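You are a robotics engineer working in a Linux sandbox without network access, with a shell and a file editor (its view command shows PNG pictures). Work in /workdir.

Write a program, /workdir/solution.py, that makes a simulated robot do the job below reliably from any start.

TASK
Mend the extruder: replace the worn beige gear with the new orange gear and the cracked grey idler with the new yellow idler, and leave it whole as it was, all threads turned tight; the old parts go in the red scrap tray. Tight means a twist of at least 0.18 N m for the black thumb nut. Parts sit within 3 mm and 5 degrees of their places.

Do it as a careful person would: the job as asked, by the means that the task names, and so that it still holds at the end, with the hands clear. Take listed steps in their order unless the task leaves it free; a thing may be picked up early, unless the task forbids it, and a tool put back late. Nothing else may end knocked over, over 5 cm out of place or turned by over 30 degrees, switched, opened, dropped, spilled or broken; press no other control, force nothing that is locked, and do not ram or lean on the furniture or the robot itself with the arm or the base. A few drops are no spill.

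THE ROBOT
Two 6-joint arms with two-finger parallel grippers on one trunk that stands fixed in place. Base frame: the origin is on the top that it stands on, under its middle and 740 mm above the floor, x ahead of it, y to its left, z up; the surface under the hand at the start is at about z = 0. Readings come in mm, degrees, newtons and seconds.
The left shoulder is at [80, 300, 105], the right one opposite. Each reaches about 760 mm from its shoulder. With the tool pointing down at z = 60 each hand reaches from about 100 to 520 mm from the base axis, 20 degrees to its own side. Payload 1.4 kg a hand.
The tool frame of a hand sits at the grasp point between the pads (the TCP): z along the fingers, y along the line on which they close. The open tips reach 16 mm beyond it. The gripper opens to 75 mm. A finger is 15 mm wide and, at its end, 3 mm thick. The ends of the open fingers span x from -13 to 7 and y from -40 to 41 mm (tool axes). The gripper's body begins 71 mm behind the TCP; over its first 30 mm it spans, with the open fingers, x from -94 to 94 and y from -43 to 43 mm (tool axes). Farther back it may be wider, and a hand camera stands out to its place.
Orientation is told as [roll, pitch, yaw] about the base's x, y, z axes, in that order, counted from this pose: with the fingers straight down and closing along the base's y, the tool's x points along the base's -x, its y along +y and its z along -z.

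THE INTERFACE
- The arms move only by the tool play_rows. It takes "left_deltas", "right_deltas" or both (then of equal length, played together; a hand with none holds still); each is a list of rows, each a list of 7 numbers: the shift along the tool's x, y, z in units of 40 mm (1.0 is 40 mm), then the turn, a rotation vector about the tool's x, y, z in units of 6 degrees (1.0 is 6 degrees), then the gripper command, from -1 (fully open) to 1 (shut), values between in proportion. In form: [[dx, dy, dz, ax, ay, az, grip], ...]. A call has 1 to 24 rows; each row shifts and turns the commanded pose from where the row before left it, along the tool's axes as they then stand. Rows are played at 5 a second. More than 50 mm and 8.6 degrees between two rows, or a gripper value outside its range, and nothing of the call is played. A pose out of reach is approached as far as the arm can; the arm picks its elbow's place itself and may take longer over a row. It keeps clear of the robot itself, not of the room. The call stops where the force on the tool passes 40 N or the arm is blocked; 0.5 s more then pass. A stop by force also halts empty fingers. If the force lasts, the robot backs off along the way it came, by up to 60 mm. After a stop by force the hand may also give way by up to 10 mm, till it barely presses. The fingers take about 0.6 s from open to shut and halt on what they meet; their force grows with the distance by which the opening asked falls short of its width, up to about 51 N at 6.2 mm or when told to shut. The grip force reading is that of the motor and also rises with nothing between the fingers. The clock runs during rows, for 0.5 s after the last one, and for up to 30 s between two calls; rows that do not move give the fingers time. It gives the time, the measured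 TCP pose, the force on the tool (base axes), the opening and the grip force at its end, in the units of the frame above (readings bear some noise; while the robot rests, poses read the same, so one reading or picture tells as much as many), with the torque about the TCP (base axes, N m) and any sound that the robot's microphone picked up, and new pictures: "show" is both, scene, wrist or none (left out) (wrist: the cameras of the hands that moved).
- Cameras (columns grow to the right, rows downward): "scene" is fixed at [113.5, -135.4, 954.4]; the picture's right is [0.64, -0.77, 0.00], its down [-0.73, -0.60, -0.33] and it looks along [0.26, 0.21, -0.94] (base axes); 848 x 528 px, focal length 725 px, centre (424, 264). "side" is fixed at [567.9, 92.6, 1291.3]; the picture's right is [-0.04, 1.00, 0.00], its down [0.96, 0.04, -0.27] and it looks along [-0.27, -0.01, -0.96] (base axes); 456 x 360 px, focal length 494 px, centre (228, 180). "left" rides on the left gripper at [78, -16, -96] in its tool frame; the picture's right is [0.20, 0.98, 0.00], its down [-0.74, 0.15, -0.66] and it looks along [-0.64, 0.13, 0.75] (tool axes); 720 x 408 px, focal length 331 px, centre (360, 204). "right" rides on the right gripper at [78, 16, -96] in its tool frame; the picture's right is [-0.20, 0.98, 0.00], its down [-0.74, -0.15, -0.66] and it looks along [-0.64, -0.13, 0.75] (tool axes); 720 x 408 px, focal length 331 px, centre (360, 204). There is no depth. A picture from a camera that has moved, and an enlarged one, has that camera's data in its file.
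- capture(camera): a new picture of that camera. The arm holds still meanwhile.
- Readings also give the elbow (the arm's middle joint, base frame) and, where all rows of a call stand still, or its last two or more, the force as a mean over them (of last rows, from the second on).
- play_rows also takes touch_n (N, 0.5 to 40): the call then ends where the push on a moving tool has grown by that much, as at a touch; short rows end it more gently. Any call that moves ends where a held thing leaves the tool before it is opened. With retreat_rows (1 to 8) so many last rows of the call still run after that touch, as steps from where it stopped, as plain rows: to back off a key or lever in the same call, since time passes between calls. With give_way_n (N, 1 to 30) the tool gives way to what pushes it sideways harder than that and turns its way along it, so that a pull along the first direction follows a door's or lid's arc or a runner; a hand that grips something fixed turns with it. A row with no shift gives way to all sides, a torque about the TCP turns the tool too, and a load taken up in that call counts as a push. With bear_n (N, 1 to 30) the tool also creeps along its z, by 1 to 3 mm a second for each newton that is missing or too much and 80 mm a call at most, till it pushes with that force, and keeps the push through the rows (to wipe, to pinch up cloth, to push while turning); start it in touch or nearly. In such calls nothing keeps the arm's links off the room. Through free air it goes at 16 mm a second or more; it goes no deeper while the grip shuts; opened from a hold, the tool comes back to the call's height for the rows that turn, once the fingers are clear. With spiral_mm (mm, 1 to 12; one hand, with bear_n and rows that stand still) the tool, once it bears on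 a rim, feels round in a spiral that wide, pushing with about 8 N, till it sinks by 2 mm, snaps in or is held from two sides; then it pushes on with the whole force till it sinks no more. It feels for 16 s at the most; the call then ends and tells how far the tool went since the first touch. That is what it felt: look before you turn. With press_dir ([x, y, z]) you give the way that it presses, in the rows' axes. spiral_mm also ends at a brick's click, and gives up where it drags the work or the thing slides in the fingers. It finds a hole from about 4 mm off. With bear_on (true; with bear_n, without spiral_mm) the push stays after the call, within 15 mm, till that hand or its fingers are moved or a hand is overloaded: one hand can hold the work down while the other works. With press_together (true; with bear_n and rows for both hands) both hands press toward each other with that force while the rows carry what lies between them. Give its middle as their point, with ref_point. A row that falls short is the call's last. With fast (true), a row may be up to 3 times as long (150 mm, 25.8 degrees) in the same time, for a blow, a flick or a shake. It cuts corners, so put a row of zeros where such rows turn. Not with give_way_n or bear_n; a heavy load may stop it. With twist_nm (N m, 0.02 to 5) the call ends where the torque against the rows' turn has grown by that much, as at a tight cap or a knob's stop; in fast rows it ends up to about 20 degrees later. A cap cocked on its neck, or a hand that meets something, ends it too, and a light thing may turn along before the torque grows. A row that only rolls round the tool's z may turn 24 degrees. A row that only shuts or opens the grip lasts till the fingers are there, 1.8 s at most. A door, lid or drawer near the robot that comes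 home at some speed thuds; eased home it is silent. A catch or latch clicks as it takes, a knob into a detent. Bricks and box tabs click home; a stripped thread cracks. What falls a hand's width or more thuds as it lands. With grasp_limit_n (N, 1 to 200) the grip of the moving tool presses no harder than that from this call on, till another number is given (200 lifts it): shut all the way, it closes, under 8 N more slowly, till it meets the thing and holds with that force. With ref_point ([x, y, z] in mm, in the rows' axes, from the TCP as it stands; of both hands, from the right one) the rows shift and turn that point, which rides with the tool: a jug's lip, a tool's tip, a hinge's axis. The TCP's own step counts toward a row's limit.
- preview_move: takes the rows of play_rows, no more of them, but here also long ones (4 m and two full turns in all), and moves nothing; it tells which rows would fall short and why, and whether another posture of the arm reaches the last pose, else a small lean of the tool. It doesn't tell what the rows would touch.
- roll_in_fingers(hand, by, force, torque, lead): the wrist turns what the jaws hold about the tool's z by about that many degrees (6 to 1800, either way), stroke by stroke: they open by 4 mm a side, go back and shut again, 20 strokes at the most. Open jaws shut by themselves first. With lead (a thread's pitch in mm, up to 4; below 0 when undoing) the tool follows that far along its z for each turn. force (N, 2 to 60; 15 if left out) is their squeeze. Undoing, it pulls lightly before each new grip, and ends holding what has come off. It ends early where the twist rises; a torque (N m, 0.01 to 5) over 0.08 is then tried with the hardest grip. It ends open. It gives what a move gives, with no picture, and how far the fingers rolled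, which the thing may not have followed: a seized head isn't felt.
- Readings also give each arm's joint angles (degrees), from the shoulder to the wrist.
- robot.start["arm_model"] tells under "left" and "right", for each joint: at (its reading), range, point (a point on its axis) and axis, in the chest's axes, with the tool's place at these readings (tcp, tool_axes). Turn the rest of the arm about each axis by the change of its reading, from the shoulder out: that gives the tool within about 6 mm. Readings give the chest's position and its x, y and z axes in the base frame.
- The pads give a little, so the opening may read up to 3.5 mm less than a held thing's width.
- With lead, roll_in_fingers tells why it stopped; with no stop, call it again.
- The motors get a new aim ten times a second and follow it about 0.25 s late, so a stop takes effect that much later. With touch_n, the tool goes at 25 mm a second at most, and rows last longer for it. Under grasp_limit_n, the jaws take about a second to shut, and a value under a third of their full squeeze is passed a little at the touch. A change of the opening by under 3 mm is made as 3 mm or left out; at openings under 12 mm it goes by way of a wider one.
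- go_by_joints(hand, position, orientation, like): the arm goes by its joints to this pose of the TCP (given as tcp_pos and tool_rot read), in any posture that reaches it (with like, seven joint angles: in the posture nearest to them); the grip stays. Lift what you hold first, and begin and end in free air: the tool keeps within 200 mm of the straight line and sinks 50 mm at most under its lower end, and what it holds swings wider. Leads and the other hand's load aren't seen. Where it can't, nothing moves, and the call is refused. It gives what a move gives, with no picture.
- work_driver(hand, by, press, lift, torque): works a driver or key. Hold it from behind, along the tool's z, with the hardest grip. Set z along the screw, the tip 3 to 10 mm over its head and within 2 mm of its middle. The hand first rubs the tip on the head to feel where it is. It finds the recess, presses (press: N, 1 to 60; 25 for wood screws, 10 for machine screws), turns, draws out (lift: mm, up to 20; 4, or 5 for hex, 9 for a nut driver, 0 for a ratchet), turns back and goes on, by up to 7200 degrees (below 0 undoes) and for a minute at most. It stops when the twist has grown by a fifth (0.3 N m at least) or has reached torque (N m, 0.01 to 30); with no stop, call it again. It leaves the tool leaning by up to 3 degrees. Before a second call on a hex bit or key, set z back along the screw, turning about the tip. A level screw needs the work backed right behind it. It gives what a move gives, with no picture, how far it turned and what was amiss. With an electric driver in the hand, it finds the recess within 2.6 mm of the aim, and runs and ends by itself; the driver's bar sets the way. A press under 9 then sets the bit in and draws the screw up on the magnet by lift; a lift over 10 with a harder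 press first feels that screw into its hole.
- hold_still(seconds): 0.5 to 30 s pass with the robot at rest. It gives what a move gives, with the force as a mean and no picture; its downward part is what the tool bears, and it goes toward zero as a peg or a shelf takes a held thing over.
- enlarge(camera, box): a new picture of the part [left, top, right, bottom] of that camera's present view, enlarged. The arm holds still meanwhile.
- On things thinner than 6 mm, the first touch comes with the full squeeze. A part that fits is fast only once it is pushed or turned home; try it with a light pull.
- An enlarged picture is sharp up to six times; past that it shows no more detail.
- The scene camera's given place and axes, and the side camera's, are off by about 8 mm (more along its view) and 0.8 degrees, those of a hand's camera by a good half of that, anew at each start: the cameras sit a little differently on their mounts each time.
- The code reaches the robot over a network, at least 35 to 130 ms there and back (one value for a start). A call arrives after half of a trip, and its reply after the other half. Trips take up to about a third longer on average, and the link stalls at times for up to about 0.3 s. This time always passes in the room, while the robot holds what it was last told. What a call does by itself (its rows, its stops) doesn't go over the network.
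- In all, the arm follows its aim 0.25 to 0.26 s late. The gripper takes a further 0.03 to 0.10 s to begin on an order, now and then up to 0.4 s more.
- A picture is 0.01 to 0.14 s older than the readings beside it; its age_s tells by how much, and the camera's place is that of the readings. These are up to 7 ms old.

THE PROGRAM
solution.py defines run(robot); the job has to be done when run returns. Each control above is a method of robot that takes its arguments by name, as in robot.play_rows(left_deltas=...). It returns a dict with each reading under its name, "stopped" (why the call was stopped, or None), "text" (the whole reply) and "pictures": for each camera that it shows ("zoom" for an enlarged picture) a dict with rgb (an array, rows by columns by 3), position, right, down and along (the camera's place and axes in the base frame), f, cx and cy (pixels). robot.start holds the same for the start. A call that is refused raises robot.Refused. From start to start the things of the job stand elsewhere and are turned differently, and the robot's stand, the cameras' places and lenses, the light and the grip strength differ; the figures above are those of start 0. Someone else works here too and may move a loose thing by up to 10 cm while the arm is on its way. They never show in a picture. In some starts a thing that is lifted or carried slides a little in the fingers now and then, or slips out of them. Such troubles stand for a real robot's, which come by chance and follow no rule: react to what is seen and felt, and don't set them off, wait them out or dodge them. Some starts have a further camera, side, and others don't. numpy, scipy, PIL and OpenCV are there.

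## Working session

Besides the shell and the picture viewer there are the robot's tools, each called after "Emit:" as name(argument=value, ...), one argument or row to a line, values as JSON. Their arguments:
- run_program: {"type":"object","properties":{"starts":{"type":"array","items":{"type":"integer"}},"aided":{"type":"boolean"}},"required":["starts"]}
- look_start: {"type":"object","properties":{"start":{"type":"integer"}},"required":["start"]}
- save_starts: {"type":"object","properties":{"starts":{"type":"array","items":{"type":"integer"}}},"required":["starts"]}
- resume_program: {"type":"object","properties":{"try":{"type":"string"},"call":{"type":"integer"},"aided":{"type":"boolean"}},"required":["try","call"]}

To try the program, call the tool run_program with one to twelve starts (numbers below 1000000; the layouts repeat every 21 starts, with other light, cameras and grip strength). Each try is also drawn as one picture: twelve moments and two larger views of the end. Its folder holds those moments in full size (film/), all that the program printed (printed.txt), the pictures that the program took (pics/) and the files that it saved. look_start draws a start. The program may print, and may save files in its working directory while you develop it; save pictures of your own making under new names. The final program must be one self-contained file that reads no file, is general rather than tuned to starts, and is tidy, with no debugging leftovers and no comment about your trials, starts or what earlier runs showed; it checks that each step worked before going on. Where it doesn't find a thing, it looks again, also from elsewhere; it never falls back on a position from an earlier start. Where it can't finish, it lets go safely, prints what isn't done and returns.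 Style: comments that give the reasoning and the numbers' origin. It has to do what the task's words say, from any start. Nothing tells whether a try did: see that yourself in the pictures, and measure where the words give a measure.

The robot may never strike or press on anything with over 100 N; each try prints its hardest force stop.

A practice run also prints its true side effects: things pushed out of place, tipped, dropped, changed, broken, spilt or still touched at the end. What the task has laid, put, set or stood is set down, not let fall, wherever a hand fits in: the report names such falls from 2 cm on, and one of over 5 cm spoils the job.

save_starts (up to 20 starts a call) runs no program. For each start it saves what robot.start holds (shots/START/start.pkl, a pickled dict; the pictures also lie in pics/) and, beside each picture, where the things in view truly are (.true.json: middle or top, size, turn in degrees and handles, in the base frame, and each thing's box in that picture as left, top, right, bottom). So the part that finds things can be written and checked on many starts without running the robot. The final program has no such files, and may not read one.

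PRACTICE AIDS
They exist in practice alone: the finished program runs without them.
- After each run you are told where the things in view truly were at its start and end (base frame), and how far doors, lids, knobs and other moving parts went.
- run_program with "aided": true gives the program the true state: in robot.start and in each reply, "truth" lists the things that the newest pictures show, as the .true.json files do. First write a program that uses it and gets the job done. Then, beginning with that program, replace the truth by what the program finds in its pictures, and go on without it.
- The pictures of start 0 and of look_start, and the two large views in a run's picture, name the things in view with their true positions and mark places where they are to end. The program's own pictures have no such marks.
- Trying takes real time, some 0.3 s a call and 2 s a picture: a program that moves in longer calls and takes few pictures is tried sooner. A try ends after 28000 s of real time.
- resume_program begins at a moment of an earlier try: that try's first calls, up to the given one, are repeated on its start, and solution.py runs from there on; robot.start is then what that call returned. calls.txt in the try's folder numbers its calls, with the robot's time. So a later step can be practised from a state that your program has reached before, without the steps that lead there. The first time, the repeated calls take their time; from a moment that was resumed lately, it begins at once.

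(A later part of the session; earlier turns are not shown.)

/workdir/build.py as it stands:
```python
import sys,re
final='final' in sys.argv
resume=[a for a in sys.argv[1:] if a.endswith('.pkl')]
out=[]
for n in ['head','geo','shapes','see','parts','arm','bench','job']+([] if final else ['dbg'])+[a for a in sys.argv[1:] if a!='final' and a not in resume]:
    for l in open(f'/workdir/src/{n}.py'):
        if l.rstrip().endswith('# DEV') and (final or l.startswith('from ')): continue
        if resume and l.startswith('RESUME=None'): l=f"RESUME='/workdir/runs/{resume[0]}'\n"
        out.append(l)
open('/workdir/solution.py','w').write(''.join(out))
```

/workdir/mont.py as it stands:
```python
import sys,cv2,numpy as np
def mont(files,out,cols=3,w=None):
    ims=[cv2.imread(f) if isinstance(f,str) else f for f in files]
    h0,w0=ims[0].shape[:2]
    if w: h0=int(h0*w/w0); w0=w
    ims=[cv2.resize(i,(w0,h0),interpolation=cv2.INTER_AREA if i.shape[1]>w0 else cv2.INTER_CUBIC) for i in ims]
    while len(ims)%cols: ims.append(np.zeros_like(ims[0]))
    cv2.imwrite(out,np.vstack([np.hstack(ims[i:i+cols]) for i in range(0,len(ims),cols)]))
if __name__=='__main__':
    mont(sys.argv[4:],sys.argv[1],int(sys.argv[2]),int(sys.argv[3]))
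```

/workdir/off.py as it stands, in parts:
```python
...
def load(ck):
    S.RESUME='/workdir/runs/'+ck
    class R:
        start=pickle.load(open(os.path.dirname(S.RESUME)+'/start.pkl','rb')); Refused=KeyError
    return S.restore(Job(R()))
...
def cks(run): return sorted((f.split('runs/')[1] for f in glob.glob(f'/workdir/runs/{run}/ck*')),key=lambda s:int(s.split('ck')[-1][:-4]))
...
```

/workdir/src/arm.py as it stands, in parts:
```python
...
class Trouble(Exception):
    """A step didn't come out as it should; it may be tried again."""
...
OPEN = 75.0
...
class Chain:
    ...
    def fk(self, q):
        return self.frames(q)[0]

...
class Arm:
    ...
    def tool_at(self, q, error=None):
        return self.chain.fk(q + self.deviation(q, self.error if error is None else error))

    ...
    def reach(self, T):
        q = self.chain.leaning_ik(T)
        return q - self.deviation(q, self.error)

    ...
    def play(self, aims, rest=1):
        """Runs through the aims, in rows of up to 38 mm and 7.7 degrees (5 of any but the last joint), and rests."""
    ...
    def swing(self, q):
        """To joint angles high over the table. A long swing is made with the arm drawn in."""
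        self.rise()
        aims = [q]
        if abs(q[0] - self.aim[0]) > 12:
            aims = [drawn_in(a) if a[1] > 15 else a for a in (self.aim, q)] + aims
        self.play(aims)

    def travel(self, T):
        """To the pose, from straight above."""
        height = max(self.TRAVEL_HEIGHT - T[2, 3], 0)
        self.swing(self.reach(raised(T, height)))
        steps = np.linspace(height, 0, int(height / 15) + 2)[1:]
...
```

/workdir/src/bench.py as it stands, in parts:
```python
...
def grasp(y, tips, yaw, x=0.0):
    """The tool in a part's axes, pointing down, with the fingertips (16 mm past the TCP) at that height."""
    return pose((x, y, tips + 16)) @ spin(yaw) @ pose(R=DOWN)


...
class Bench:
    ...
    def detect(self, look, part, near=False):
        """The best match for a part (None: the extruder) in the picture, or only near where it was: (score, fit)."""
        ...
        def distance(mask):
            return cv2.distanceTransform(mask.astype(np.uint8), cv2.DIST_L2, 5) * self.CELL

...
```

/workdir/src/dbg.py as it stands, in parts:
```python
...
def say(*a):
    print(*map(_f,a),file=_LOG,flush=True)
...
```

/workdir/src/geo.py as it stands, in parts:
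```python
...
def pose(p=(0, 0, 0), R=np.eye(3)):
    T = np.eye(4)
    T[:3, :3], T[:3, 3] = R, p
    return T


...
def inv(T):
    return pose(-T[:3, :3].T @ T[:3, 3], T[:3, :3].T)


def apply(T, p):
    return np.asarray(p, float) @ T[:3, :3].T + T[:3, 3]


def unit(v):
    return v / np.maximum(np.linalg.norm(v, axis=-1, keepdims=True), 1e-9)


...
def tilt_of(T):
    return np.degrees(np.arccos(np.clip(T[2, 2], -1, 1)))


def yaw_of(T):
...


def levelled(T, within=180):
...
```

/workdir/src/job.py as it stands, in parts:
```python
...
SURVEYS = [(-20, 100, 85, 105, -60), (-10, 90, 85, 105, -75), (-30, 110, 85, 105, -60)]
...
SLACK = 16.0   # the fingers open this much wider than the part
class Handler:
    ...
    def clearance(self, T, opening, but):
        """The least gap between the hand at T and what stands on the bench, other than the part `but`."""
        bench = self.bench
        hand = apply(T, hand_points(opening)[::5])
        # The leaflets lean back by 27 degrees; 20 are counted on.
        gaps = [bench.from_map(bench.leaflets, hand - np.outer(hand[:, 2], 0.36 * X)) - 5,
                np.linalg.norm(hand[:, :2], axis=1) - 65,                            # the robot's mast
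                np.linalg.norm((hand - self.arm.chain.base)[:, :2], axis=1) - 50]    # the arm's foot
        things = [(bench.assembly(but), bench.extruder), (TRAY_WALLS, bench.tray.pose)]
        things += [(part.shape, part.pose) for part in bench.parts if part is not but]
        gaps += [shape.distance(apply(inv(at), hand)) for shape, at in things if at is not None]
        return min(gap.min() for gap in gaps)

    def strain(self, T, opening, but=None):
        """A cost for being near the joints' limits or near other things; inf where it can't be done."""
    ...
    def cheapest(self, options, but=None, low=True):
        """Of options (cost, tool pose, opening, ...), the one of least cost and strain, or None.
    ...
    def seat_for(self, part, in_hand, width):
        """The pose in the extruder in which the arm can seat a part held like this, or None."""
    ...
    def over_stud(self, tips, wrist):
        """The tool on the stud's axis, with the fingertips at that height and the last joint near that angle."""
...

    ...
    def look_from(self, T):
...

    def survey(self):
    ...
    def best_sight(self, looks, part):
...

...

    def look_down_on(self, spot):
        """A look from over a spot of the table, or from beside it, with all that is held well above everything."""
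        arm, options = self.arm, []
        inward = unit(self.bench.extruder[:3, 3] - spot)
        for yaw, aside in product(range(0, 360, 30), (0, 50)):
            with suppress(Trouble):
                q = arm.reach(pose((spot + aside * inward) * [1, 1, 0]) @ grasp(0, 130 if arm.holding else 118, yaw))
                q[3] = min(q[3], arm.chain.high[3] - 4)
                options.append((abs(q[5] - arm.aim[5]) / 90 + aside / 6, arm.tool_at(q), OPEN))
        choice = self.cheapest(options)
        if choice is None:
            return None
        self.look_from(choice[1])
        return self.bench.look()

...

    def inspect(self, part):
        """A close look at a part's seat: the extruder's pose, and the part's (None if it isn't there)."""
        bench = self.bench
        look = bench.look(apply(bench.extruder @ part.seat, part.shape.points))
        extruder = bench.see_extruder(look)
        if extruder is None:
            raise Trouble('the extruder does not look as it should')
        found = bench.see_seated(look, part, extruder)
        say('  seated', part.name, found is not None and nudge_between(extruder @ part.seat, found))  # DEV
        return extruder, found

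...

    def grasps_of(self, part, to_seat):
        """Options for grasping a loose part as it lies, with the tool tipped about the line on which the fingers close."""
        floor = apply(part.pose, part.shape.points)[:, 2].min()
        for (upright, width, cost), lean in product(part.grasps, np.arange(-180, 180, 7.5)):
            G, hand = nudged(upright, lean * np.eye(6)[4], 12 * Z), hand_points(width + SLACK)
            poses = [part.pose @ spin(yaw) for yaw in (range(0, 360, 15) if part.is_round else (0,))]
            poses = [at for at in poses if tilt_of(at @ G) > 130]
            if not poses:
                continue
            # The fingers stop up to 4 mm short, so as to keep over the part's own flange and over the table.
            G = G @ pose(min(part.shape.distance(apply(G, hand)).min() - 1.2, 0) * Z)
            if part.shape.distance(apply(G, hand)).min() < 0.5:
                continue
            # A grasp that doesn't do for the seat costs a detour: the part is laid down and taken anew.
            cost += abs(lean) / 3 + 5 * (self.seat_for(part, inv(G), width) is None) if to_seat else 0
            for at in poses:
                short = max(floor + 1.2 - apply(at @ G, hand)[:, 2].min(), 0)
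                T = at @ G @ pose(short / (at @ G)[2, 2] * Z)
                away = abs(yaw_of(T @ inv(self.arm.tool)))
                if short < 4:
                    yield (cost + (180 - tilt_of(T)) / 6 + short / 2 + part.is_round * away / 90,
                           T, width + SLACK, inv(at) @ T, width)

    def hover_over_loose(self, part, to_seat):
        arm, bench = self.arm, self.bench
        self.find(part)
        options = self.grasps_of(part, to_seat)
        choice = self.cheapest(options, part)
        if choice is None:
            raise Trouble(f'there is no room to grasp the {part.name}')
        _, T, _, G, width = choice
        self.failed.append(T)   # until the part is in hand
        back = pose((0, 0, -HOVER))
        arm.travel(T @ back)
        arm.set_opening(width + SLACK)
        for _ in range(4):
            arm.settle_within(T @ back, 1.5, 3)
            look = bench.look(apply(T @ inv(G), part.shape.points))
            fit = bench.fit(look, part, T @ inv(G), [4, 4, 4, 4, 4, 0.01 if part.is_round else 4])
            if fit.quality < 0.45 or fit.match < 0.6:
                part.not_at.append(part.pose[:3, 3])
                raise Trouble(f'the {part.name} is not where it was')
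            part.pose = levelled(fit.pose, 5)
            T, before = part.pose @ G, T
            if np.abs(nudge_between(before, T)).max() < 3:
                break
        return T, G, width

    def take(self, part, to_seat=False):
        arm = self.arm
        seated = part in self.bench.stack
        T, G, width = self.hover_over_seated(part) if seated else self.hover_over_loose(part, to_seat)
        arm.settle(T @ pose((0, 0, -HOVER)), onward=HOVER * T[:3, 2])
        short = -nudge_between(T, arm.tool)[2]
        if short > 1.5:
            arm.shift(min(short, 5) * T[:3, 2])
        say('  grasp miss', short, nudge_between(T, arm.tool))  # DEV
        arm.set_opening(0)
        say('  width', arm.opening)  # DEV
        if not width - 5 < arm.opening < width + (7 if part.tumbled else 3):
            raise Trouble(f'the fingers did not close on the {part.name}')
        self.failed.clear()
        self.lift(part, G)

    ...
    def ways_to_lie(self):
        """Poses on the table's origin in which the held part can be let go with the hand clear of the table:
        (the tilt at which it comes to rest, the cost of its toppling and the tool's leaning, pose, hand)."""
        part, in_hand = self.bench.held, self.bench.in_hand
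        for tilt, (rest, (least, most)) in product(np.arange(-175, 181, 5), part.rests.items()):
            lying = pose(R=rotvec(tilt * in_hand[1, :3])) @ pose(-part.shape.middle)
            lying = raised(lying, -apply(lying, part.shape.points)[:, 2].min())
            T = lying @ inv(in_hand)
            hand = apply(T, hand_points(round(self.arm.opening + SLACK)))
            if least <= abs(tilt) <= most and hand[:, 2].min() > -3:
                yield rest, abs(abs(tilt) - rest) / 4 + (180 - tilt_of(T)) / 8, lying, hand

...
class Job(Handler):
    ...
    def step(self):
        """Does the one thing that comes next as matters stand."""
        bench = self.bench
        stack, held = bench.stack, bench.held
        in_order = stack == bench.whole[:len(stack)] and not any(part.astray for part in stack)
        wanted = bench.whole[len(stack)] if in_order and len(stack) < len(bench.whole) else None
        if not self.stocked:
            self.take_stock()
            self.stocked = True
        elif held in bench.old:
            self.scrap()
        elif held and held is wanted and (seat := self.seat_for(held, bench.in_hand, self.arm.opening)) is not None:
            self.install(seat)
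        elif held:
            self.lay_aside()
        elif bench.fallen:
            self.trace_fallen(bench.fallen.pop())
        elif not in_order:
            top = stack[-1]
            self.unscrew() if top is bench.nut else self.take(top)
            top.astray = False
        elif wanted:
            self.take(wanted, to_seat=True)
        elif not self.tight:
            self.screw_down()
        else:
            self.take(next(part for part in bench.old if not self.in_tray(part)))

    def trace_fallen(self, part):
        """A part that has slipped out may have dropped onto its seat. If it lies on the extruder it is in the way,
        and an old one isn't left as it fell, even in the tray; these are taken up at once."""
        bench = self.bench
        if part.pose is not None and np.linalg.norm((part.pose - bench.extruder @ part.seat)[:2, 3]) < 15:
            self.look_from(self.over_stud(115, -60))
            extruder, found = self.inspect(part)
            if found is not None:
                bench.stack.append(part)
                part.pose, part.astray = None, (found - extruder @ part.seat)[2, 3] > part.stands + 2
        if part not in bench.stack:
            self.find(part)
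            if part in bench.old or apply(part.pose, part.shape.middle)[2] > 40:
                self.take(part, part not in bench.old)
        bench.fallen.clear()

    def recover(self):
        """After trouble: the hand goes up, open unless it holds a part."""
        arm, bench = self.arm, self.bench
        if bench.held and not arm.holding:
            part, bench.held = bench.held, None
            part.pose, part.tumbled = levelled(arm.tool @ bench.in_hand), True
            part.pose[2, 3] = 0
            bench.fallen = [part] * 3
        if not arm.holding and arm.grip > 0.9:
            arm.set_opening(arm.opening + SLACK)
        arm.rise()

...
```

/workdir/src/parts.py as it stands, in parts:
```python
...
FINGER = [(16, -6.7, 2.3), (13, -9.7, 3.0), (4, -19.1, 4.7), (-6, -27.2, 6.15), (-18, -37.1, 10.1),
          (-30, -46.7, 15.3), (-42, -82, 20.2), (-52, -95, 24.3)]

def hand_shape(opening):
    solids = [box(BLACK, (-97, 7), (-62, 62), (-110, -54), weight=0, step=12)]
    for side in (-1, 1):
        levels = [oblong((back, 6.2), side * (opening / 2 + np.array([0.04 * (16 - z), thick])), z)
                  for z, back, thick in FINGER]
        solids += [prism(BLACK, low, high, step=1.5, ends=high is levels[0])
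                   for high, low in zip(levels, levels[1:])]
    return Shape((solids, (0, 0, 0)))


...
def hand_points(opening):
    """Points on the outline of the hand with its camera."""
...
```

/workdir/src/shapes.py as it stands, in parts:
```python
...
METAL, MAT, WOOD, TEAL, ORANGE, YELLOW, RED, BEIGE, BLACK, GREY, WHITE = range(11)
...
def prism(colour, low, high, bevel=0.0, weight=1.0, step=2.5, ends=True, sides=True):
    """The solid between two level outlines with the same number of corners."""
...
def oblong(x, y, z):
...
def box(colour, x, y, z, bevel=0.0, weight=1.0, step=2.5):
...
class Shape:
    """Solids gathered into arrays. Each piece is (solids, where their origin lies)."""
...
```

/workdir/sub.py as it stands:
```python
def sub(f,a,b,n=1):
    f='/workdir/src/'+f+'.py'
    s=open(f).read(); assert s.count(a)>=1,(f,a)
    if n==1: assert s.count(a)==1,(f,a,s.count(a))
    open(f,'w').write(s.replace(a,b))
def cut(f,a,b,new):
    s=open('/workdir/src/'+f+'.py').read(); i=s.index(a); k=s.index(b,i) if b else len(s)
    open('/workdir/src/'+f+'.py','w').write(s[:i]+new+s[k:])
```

```bash
cd /workdir; for k in 6 13; do echo == $k; grep -E "DROPPED|TROUBLE|down on (old|cover|new)|aside|sight (old|cov|thu)|LOOK|scrapped" runs/034_start$k/log.txt | grep -v "LOOK.* 2[0-9][0-9]\.[0-9 ]*\]" | awk '/LOOK/{l=$2;next} {print l, $0}' | cut -c1-105 | head -34; done
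```

```text
== 6
12 aside thumb nut 2.97 [425. 295.   0.] -0.65 tilt 0.00 tool 0.66 35144
15 aside cover 3.33 [140.11  80.     0.  ] -0.66 tilt 0.00 tool 0.47 10691
15 DROPPED ('cover', 26) tcp [177.29 116.22 155.84]
15 TROUBLE it slipped out of the fingers
16 down on cover 0.08 [245.82 133.13  18.15] [-161.02   27.94]
16 sight cover 0.68 [247.15 163.71  10.39] [-3.57 16.72]
23 down on cover 0.64 [245.57 162.31  11.01] [-3.3  18.43]
27   scrapped 0.81 [22.37 -6.7  11.16]
31   scrapped 0.47 [-45.01  15.09  37.95]
32 down on new gear 0.71 [190.95 496.17   2.81] [-0.35 20.05]
35 DROPPED ('new gear', 26) tcp [270.57 369.87 152.79]
35 TROUBLE it slipped out of the fingers
36 down on new gear 0.01 [269.38 374.42  -2.36] [6.27 4.36]
43 down on new gear 0.66 [245.34 416.61   3.23] [-2.39  0.55]
44 down on new gear 0.71 [245.34 416.23   3.12] [177.51   1.05]
50 down on new idler 0.70 [418.87 370.85  -0.26] [169.37   2.2 ]
52 DROPPED ('new idler', 42) tcp [274.82 360.99 161.17]
52 TROUBLE it slipped out of the fingers
54 down on new idler 0.48 [290.4  509.09   5.72] [-80.47   2.6 ]
55 down on new idler 0.62 [290.5  509.52   6.83] [-80.52   2.6 ]
63 down on cover 0.29 [245.39 168.41  14.79] [-0.84 13.17]
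63 sight cover 0.33 [ 424.17 -109.92    1.17] [-174.87   12.77]
63 sight cover 0.15 [ 397.59 -150.14   38.66] [160.16  32.52]
63 sight cover 0.29 [251.27 136.43   5.22] [ 6.04 14.81]
63 TROUBLE the cover was not found
63 sight cover 0.29 [251.85 132.92   3.99] [ 6.54 13.42]
63 sight cover 0.15 [394.08 -88.12  60.56] [143.22  52.89]
63 sight cover 0.33 [251.25 137.44   5.21] [ 4.91 14.44]
63 TROUBLE the cover was not found
63 sight cover 0.33 [ 425.48 -111.99    0.5 ] [-174.76   12.25]
63 sight cover 0.15 [392.96 -89.56  60.2 ] [143.26  53.16]
63 sight cover 0.29 [251.5  136.98   5.71] [ 6.14 15.27]
63 TROUBLE the cover was not found
63 sight cover 0.35 [ 422.02 -113.16    1.22] [-175.42   12.52]
== 13
12 aside thumb nut 1.62 [170.  55.   0.] -0.50 tilt 0.00 tool 1.57 31439
15 aside cover 3.19 [406.67 154.43   0.  ] 19.45 tilt 0.00 tool 0.56 12903
17 DROPPED ('old idler', 17) tcp [279.88 153.55 157.14]
17 TROUBLE it slipped out of the fingers
19 down on old idler 0.33 [354.07  12.47  11.23] [ 0.66 93.03]
19 sight old idler 0.49 [246.56  15.58   1.84] [16.7  18.08]
26 down on old idler 0.15 [304.31 -25.22  36.49] [ 7.5  86.03]
26 sight old idler 0.40 [246.24  25.56   9.74] [-15.29  35.28]
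26 sight old idler 0.44 [235.64  42.74  21.52] [-49.48  38.68]
39 down on old idler 0.20 [ 222.78 -110.41   36.14] [40.26 89.09]
39 TROUBLE the old idler was not found
39 sight old idler 0.32 [318.62 318.35  23.59] [-177.3    84.71]
39 sight old idler 0.43 [225.26 127.5   71.95] [87.41 75.67]
52 down on old idler 0.59 [226.68 128.48  70.62] [87.38 84.39]
53 down on old idler 0.57 [227.64 128.27  67.62] [86.37 85.81]
54 TROUBLE the old idler is not where it was
55 down on old idler 0.59 [296.22 134.35  73.22] [178.49  78.38]
56 down on old idler 0.50 [284.83 130.46  79.57] [-179.43   86.  ]
57 TROUBLE the old idler is not where it was
61   scrapped 0.54 [-37.94  -0.14  17.41]
62 down on new gear 0.69 [348.63  61.72   6.03] [-0.42 10.33]
65 DROPPED ('new gear', 35) tcp [283.08 122.39 137.63]
65 TROUBLE it slipped out of the fingers
67 down on new idler 0.79 [230.97 360.69  -0.47] [162.27   0.83]
69 DROPPED ('new idler', 34) tcp [277.29 221.47 158.07]
69 TROUBLE it slipped out of the fingers
70 down on new idler 0.69 [271.29 255.3    6.25] [56.32  2.07]
71 down on new idler 0.75 [270.79 254.89   7.31] [56.41  3.25]
83 down on cover 0.90 [403.34 158.98  -6.34] [18.44  4.11]
86 DROPPED ('cover', 34) tcp [282.42 128.01 129.35]
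86 TROUBLE it slipped out of the fingers
88 down on cover 0.75 [330.01  37.81   5.44] [-78.36  11.88]
89 down on cover 0.44 [331.09  39.29   1.84] [-78.92  12.63]
91 TROUBLE the fingers did not close on the cover
```

```bash
cd /workdir && python3 ov.py 034_start13 19 26 39 58 88 91 034_start6 23 63 034_start12 $(grep -E "LOOK|down on old idler" runs/034_start12/log.txt | grep -B1 -m1 "down on old" | awk '/LOOK/{print $2}') -w -p; awk '/DROPPED..?.?.cover/{c=1} c' runs/034_start13/log.txt | grep -E "grasp miss|width|TROUBLE|play" | sed -n 18,30p | cut -c1-150
```

```text
  play 20 [-0.47 -1.08  0.83  0.57 -0.72  0.98] [-3.7, 4.9, -3.4] 0.06 74.60 None 
  play 7 [-0.14 -1.02 -0.96  0.76  0.07  0.57] [-0.3, 0.7, 2.5] 0.06 74.60 None 
  play 2 [-0.16 -0.98 -1.01  0.76  0.07  0.56] [-0.3, 2.2, 2.2] 0.04 35.80 None 
  play 10 [-0.45 -1.12 -0.81  0.63 -0.55 -0.5 ] [2.3, -0.4, 3.0] -0.07 35.80 None 
  play 10 [-0.35 -1.25 -0.84  0.53 -0.48 -0.62] [0.9, 0.6, 3.0] -0.07 35.80 None 
  play 20 [ 0.01 -2.96 -3.02  3.49 -0.37 -0.21] [4.2, -5.6, 14.9] 0.01 35.80 None 
  play 3 [ 0.04 -3.52 -3.18  3.94 -0.32 -0.2 ] [3.7, -5.1, 16.6] 0.06 35.80 None 
  grasp miss 22.96 [  0.59  -1.1  -22.75  -0.91  -1.12  -0.05]
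  play 2 [ 0.67 -3.57 -2.65  4.89 -0.47  0.03] [0.8, -4.4, 14.2] 0.00 0.00 None 
  width 0.00
TROUBLE the fingers did not close on the cover
  play 2 [ 0.44 -3.71 -2.46  4.01  0.78 -0.11] [1.5, -3.4, 14.0] 0.02 16.10 None 
  play 9 [ 0.16  1.36  0.14 -0.29 -0.03 -0.35] [1.9, -2.6, -1.2] -0.07 16.10 None 
```

View /workdir/v/m1.png

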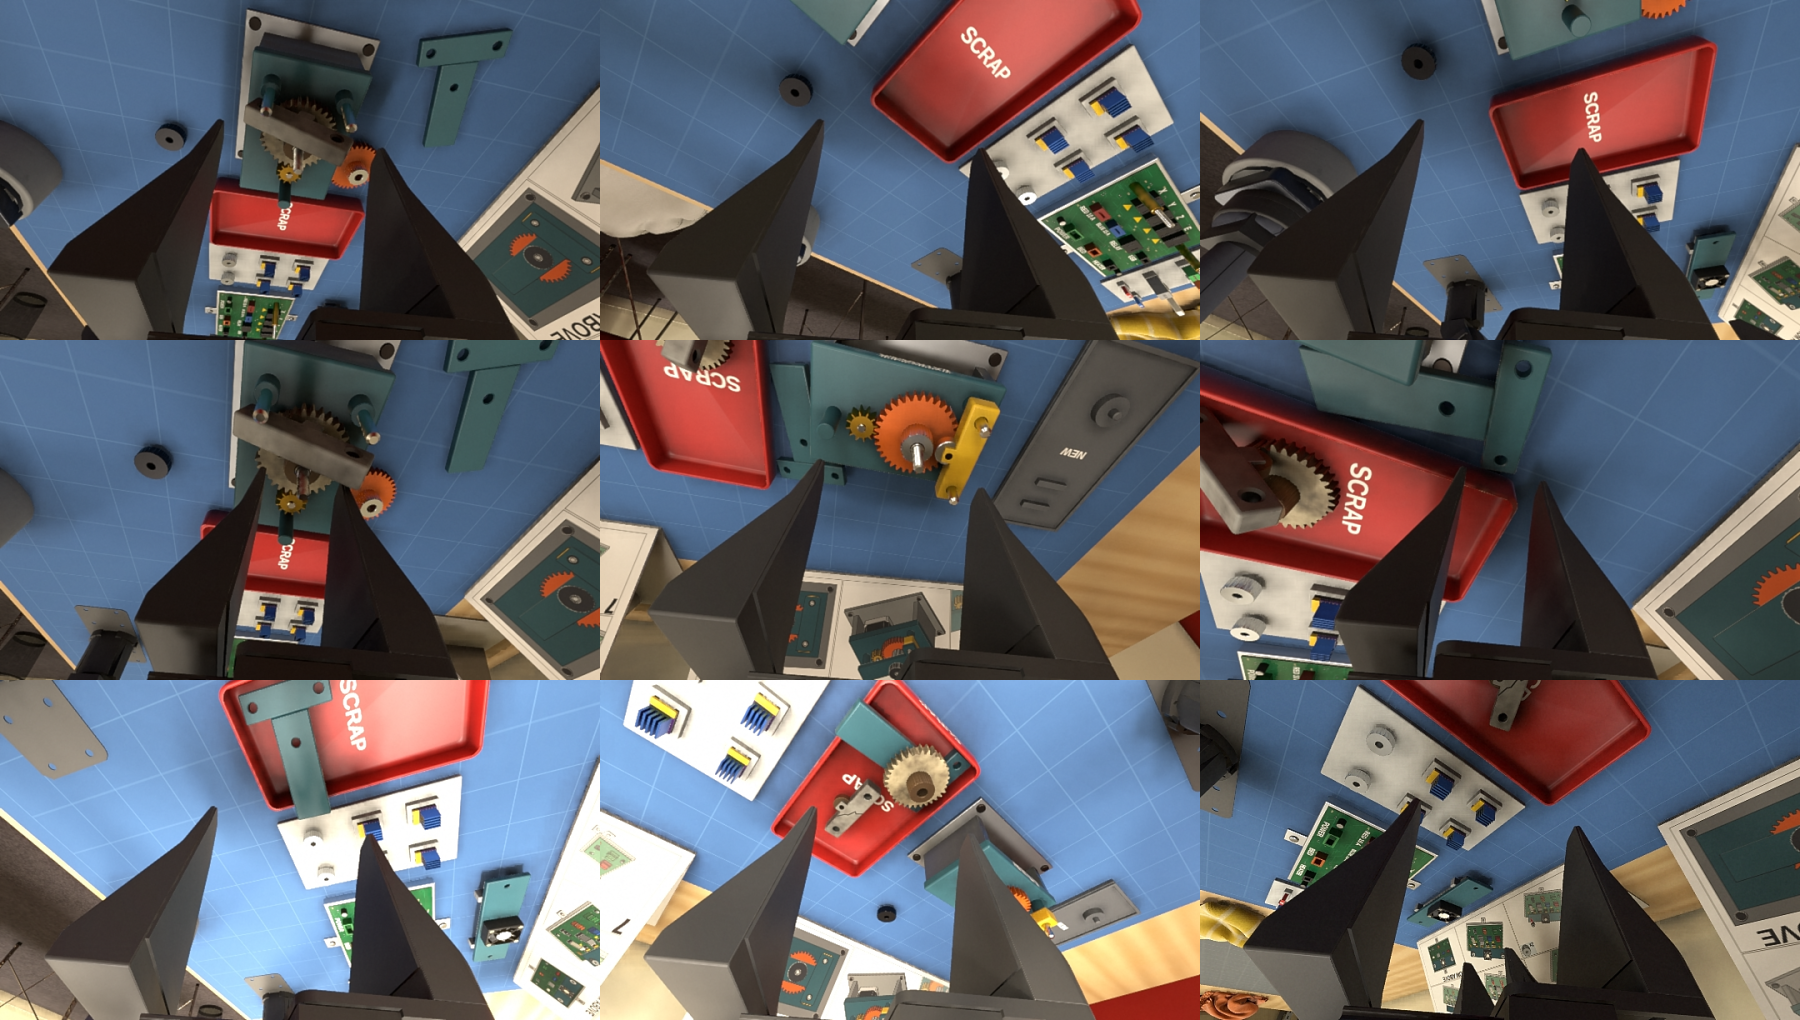

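```bash
cd /workdir && awk '/DROPPED..?.?.new idler/{c=1} c' runs/034_start8/log.txt | grep -E "DROPPED|LOOK|down on|grasp miss|width|TROUBLE|aside|in hand" | grep -v "LOOK.* 2[0-9][0-9]\.[0-9 ]*\]" | head -26 | cut -c1-130;  grep -B7 "force on the tool passed" runs/034_start8/log.txt | grep -E "play|resync" | cut -c1-120 | head -14; grep -B5 "TROUBLE the arm was stopped" runs/034_start13/log.txt | cut -c1-120
```

```text
DROPPED ('new idler', 22) tcp [213.04 166.22 163.37]
TROUBLE it slipped out of the fingers
LOOK 46 t 629.10 tcp [201.48 154.63 133.09]
down on new idler 0.66 [196.56 206.46  11.31] [-11.91  18.48]
LOOK 47 t 636.70 tcp [193.89 201.89 134.36]
down on new idler 0.57 [196.29 208.25  12.8 ] [-10.43  26.55]
LOOK 48 t 655.20 tcp [191.68 195.72  88.32]
LOOK 49 t 663.20 tcp [190.51 194.94  87.36]
TROUBLE the arm was stopped (stopped in row 13 (left hand): the force on the tool passed its limit at 43 N (the readings are from 
LOOK 50 t 674.90 tcp [193.13 204.75 133.61]
down on new idler 0.51 [195.35 205.03  12.55] [-6.61 10.59]
LOOK 51 t 684.80 tcp [187.19 203.24  55.62]
LOOK 52 t 687.90 tcp [190.01 195.66  52.63]
LOOK 53 t 696.30 tcp [190.12 202.04  75.51]
  grasp miss 31.22 [ 20.1    0.35 -30.57  -3.79   1.83  -1.99]
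  width 6.40
TROUBLE the fingers did not close on the new idler
TROUBLE the arm was stopped (stopped in row 1 (left hand): the force on the tool passed its limit at 43 N (the readings are from a
LOOK 54 t 714.30 tcp [192.6  199.69 133.94]
down on new idler 0.54 [195.47 207.27  12.37] [-9.71 25.81]
LOOK 55 t 729.70 tcp [194.58 201.29  55.38]
LOOK 56 t 735.30 tcp [192.82 198.46  57.06]
LOOK 57 t 738.50 tcp [194.15 200.39  58.54]
  grasp miss -0.14 [ 1.64 -0.55  0.14  0.29  0.04 -0.24]
  width 65.20
LOOK 58 t 749.90 tcp [191.64 206.41 156.23]
  play 10 [ 1.5  -5.87 -4.39  8.22  1.97  0.86] [-11.3, 3.7, 32.1] -1.64 74.00 None 
  play 20 [ 3.36 -7.6  -9.65 15.01  1.73  2.63] [-2.4, 0.2, 3.5] -0.34 74.80 stopped in row 13 (left hand): the force on
  play 2 [ 0.01 -5.87 -4.15  5.09  7.8   3.05] [-2.9, 7.8, 33.4] -0.83 6.40 None stops so far: 1, the hardest at 43 N
  play 2 [ 0.24 -6.54 -4.65  6.89  7.36  3.  ] [0.4, -0.8, 5.1] -0.10 21.60 stopped in row 1 (left hand): the force on t
  play 3 [-0.16 -8.71 -6.51  6.88  0.17 -0.94] [6.8, -7.4, 37.4] 0.09 43.90 None 
  grasp miss 40.50 [ -3.22   4.18 -40.38   3.53  -2.52  -0.52]
  truth extruder cover [322.0, 49.0, 10.0] -169.00 14
  truth cracked grey idler [256.0, -5.0, 26.0] -15.00 90
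  play 2 [ -0.73 -10.14  -6.27   9.6    2.38  -1.89] [1.8, -0.8, 4.0] -0.06 0.00 stopped in row 1 (left hand): the force
TROUBLE the arm was stopped (stopped in row 1 (left hand): the force on the tool passed its limit at 51 N (the readings 
```

```bash
cd /workdir && python3 ov.py 034_start8 47 49 53 57 -w; grep "truth yellow" runs/034_start8/log.txt | uniq -c | tail -12 | head -9; awk '/LOOK 47 /{c=1} /LOOK 50 /{c=0} c' runs/034_start8/log.txt | grep -v "fit 47" | cut -c1-130 | head -24
```

```text
      1   truth yellow idler [227.0, 106.0, 122.0] -90.00 2
      1   truth yellow idler [230.0, 106.0, 100.0] -90.00 2
      3   truth yellow idler [231.0, 106.0, 106.0] -90.00 1
      1   truth yellow idler [229.0, 106.0, 105.0] -91.00 2
      1   truth yellow idler [229.0, 105.0, 107.0] -90.00 2
      3   truth yellow idler [229.0, 106.0, 104.0] -91.00 2
      1   truth yellow idler [230.0, 105.0, 97.0] -91.00 2
      1   truth yellow idler [230.0, 105.0, 89.0] -90.00 2
      1   truth yellow idler [230.0, 105.0, 81.0] -90.00 2
LOOK 47 t 636.70 tcp [193.89 201.89 134.36]
down on new idler 0.57 [196.29 208.25  12.8 ] [-10.43  26.55]
  truth yellow idler [199.0, 200.0, 16.0] -100.00 27
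  truth yellow idler [199.0, 200.0, 16.0] -100.00 27
  play 3 [-0.28 -0.56  0.98 -0.61 -0.64 -0.54] [-4.1, 2.8, -3.8] -0.06 75.20 None 
  truth yellow idler [199.0, 200.0, 16.0] -100.00 27
  resync [-0.23 -0.59  1.   -0.52 -0.58 -0.49] None 
  truth yellow idler [199.0, 200.0, 16.0] -100.00 27
  play 20 [-0.41 -0.44  0.32 -0.42 -1.    0.5 ] [0.3, 3.1, -1.5] 0.10 75.20 None 
  truth yellow idler [199.0, 200.0, 16.0] -100.00 27
  play 7 [ 0.38 -2.14 -1.81  3.79  0.81  0.46] [-3.2, -0.8, 11.9] -0.52 74.40 None 
  truth yellow idler [199.0, 200.0, 16.0] -100.00 27
  play 2 [ 0.39 -2.12 -1.83  3.79  0.8   0.47] [-2.8, -1.2, 12.4] -0.52 74.40 None 
  truth yellow idler [199.0, 200.0, 16.0] -100.00 27
  play 10 [ 1.06 -5.34 -3.83  8.25  2.23  1.27] [-10.7, 1.8, 30.2] -1.42 74.00 None 
  miss [ 22.04   0.91 -30.22  -3.31   1.33  -0.83]
  truth yellow idler [199.0, 200.0, 16.0] -100.00 27
  play 10 [ 1.08 -5.74 -3.43  7.73  2.26  1.16] [-11.2, 3.1, 29.3] -1.39 74.00 None 
  miss [ 21.66   0.95 -29.36  -3.6    0.93  -0.87]
  truth yellow idler [199.0, 200.0, 16.0] -100.00 27
  play 10 [ 1.13 -5.61 -3.49  7.83  2.4   1.33] [-11.5, 4.2, 29.7] -1.38 74.00 None 
  miss [ 21.85   1.05 -29.51  -3.66   1.13  -0.94]
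  truth yellow idler [199.0, 200.0, 16.0] -100.00 27
  truth yellow idler [199.0, 200.0, 16.0] -100.00 27
```

View /workdir/v/m1.png

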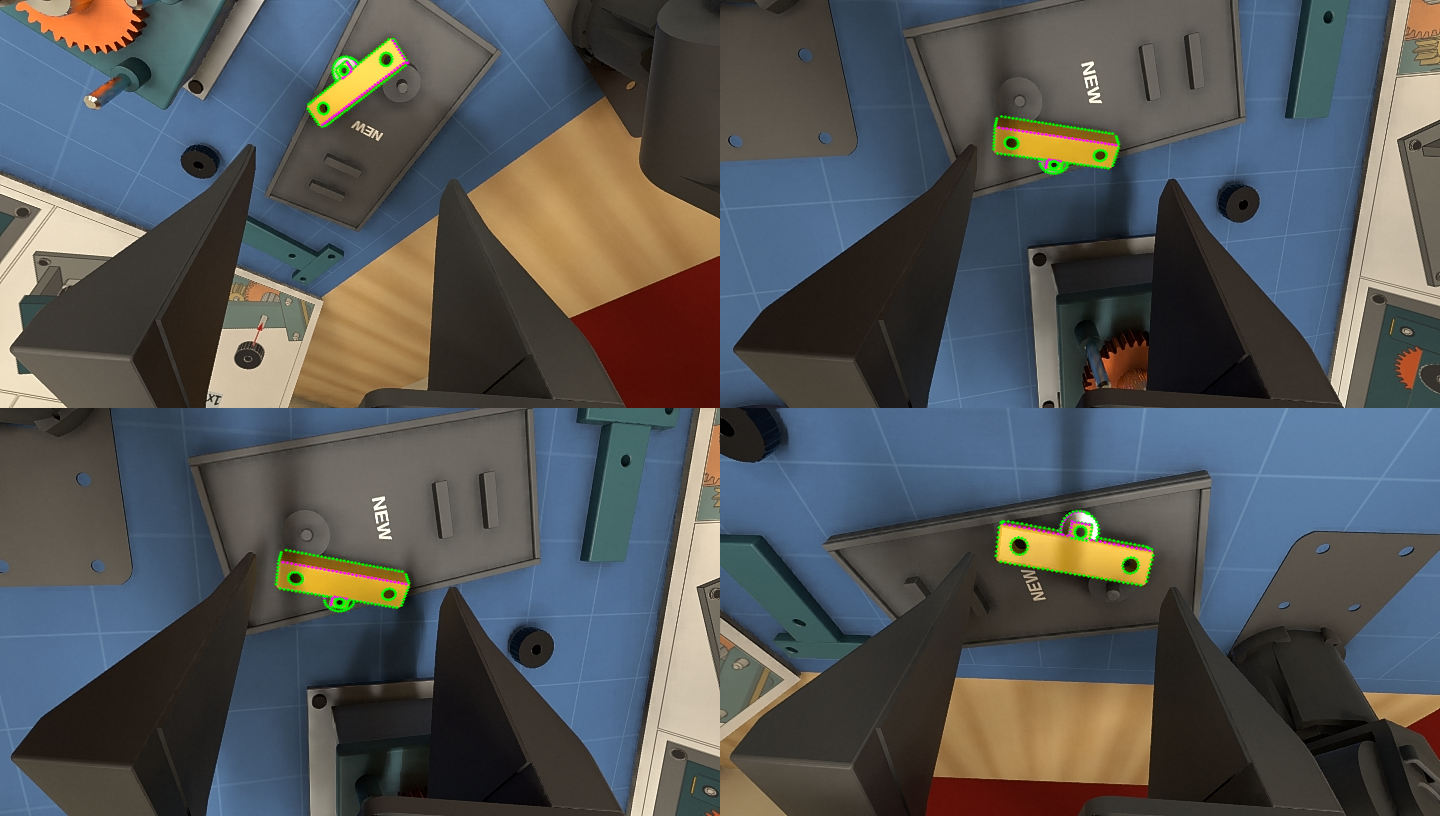

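```bash
cd /workdir && python3 - <<'EOF'
from sub import sub, cut
import re
s=open('src/parts.py').read()
s=s[:s.index('def hand_shape(opening):')]+'''def hand_shape(opening, *more):
    """The fingers and their slide, which is what the hand's camera sees of it."""
    solids = [box(BLACK, (-97, 7), (-62, 62), (-110, -54), weight=0, step=12), *more]
    for side in (-1, 1):
        levels = [oblong((back, 6.2), side * (opening / 2 + np.array([0.04 * (16 - z), thick])), z)
                  for z, back, thick in FINGER]
        solids += [prism(BLACK, low, high, step=1.5, ends=high is levels[0])
                   for high, low in zip(levels, levels[1:])]
    return Shape((solids, (0, 0, 0)))


@lru_cache
def whole_hand(opening):
    """With the gripper's body and the camera, for keeping clear of things."""
    return hand_shape(min(opening, 75), box(BLACK, (-94, 97), (-43, 43), (-116, -71), step=5))
'''
open('src/parts.py','w').write(s)
sub('job',"        hand = apply(T, hand_points(opening)[::5])\n","        shape = whole_hand(opening)\n        hand = apply(T, shape.points[::5])\n")
sub('job',"""        gaps += [shape.distance(apply(inv(at), hand)) for shape, at in things if at is not None]
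""","""        for thing, at in things:
            if at is not None and np.linalg.norm((at - T)[:2, 3]) < 260:
                gaps += [thing.distance(apply(inv(at), hand)), shape.distance(apply(inv(T) @ at, thing.points[::2]))]
""")
sub('job',"hand_points(width + SLACK)","whole_hand(width + SLACK).points")
sub('job',"hand_points(round(self.arm.opening + SLACK))","whole_hand(round(self.arm.opening + SLACK)).points")
sub('arm',"""        self.play(aims)
        if onward is None and np.abs(q - self.q).max() < 2:""","""        self.play(aims)
        # Friction leaves the tool up to 10 mm off its aim, and laying a part down adds a few.
        if np.linalg.norm((self.chain.fk(self.q) - self.command)[:3, 3]) > 22:
            self.play([self.q])
            raise Trouble('the hand is held up by something')
        if onward is None and np.abs(q - self.q).max() < 2:""")
sub('job',"""        if short > 1.5:
""","""        if short > 9:
            arm.play([arm.q])
            raise Trouble(f'the fingers do not get down to the {part.name}')
        if short > 1.5:
""")
cut('job',"    def look_down_on(self, spot):","    def inspect(self, part):",'''    def look_down_on(self, spot, turn):
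        """A look from over a spot of the table, or from beside it, with all that is held well above everything.
        The wrist turns by about that much for it."""
        arm, options = self.arm, []
        inward = unit(self.bench.extruder[:3, 3] - spot)
        for yaw, aside in product(range(0, 360, 30), (0, 50)):
            with suppress(Trouble):
                q = arm.reach(pose((spot + aside * inward) * [1, 1, 0]) @ grasp(0, 130 if arm.holding else 118, yaw))
                q[3] = min(q[3], arm.chain.high[3] - 4)
                options.append((abs(abs(q[5] - arm.aim[5]) - turn) / 90 + aside / 6, arm.tool_at(q), OPEN))
        choice = self.cheapest(options)
        if choice is None:
            return None
        self.look_from(choice[1])
        return self.bench.look()

    def find_near(self, part):
        """Looks where a loose thing is thought to be, if need be again and from the other side."""
        for turn in (0, 180):
            look = self.look_down_on(apply(part.pose, part.shape.middle), turn)
            score, fit = self.bench.detect(look, part, near=True) if look else (0, None)
            say('down on', part.name, score, fit and fit.pose[:3, 3], fit and np.r_[yaw_of(fit.pose), tilt_of(fit.pose)])  # DEV
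            if score > 0.4:
                part.pose = levelled(fit.pose, 7)
                return True
        part.not_at.append(part.pose[:3, 3])
        part.pose = None
        return False

    def find(self, part):
        """A loose thing may have been moved since it was seen; if it isn't near, the bench is searched."""
        for searches_left in range(len(SURVEYS), -1, -1):
            if part.pose is not None and self.find_near(part):
                return
            if searches_left:
                fit = self.best_sight(self.survey(), part)[1]
                part.pose = fit and fit.pose
        raise Trouble(f'the {part.name} was not found')

''')
cut('job',"    def trace_fallen(self, part):","    def recover(self):",'''    def trace_fallen(self, part):
        """A part that has slipped out may have dropped onto its seat. Anywhere else it is taken up at once."""
        bench = self.bench
        if part.pose is not None and np.linalg.norm((part.pose - bench.extruder @ part.seat)[:2, 3]) < 15:
            self.look_from(self.over_stud(115, -60))
            extruder, found = self.inspect(part)
            if found is not None:
                bench.stack.append(part)
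                bench.fallen.clear()
                part.pose, part.astray = None, (found - extruder @ part.seat)[2, 3] > part.stands + 2
                return
        self.take(part)

''')
sub('job',"def take(self, part, to_seat=False):","def take(self, part):")
sub('job',"self.hover_over_loose(part, to_seat)","self.hover_over_loose(part)")
sub('job',"def hover_over_loose(self, part, to_seat):","def hover_over_loose(self, part):")
sub('job',"""        options = self.grasps_of(part, to_seat)
        choice = self.cheapest(options, part)
""","""        choice = self.cheapest(self.grasps_of(part), part)
""")
sub('job',"def grasps_of(self, part, to_seat):","def grasps_of(self, part):")
sub('job',"""            cost += abs(lean) / 3 + 5 * (self.seat_for(part, inv(G), width) is None) if to_seat else 0
""","""            if part in self.bench.whole:
                cost += abs(lean) / 3 + 5 * (self.seat_for(part, inv(G), width) is None)
""")
sub('job',"self.take(wanted, to_seat=True)","self.take(wanted)")
EOF
python3 build.py; cat > t6.py <<'EOF'
from off import *
import time
for run in ('028_start10','028_start16','034_start6'):
    j=load(cks(run)[0]); b=j.bench
    for p in (b.nut,b.cover,b.old_idler,b.old_gear):
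        seat=b.extruder@p.seat
        print(run,p.name,[(round(j.clearance(seat@G,w+SLACK,p),1),round(3*c+j.strain(seat@G,w+SLACK,p),1)) for G,w,c in p.grasps]); b.stack.remove(p)
    for p in b.whole:
        print('   ',p.name,[(lambda s:s is not None and round(yaw_of(s)))(j.seat_for(p,inv(G),w)) for G,w,c in p.grasps]); b.stack.append(p)
j=load([c for c in cks('034_start8')][16]); print(cks('034_start8')[14:22])
d=pickle.load(open('/workdir/runs/034_start8/look048.pkl','rb')); b=j.bench; p=b.new_idler; p.pose=d['poses']['new idler']; b.held=None; print([x.name for x in b.stack])
t=time.time(); o=sorted(j.grasps_of(p),key=lambda o:o[0]); print(len(o),time.time()-t)
for x in o[:8]: print(round(x[0],1),x[1][:3,3],round(180-tilt_of(x[1])),round(j.clearance(x[1],x[2],p),1),round(j.strain(x[1],x[2],p),1))
EOF
python3 t6.py | sed 's/np.float64//g'
```

```text
028_start10 thumb nut [((6.6), (3.8))]
028_start10 cover [((6.8), (3.6)), ((12.0), inf), ((8.7), (38.3)), ((8.3), inf)]
028_start10 old idler [((7.3), (3.3)), ((7.3), inf), ((3.4), (18.0)), ((3.9), inf)]
028_start10 old gear [((13.5), 0.0), ((3.3), (30.1))]
    new gear [0, 0]
    new idler [0, False, 0, False]
    cover [0, False, 0, False]
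    thumb nut [0]
028_start16 thumb nut [((6.6), (3.8))]
028_start16 cover [((6.8), (3.6)), ((12.0), inf), ((8.7), (38.3)), ((8.3), inf)]
028_start16 old idler [((7.3), (3.3)), ((7.3), inf), ((3.4), (18.0)), ((3.9), inf)]
028_start16 old gear [((13.5), 0.0), ((3.3), (30.1))]
    new gear [0, 0]
    new idler [0, False, 0, False]
    cover [0, False, 0, False]
    thumb nut [0]
034_start6 thumb nut [((6.6), (3.8))]
034_start6 cover [((6.8), (3.6)), ((12.0), (6.0)), ((8.7), (38.3)), ((8.3), inf)]
034_start6 old idler [((7.3), (3.3)), ((7.3), (6.3)), ((3.4), (18.0)), ((3.9), inf)]
034_start6 old gear [((13.5), 0.0), ((3.3), (30.1))]
    new gear [0, 0]
    new idler [0, 0, 0, False]
    cover [0, 0, 0, False]
    thumb nut [0]
['034_start8/ck339.pkl', '034_start8/ck354.pkl', '034_start8/ck373.pkl', '034_start8/ck402.pkl', '034_start8/ck404.pkl', '034_start8/ck411.pkl', '034_start8/ck435.pkl', '034_start8/ck463.pkl']
['new gear']
39 0.10250997543334961
4.4 [193.97 200.08  29.8 ] 27 -22.2 inf
5.7 [194.23 201.5   30.4 ] 19 -24.4 inf
6.9 [194.5  202.99  30.82] 12 -23.1 inf
8.2 [193.75 198.74  29.01] 34 -27.9 inf
8.8 [210.56 196.52  31.17] 27 -22.5 inf
10.4 [193.97 200.08  29.8 ] 27 -18.5 inf
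11.4 [212.2  196.14  31.36] 27 -17.7 inf
11.7 [194.23 201.5   30.4 ] 19 -16.4 inf
```

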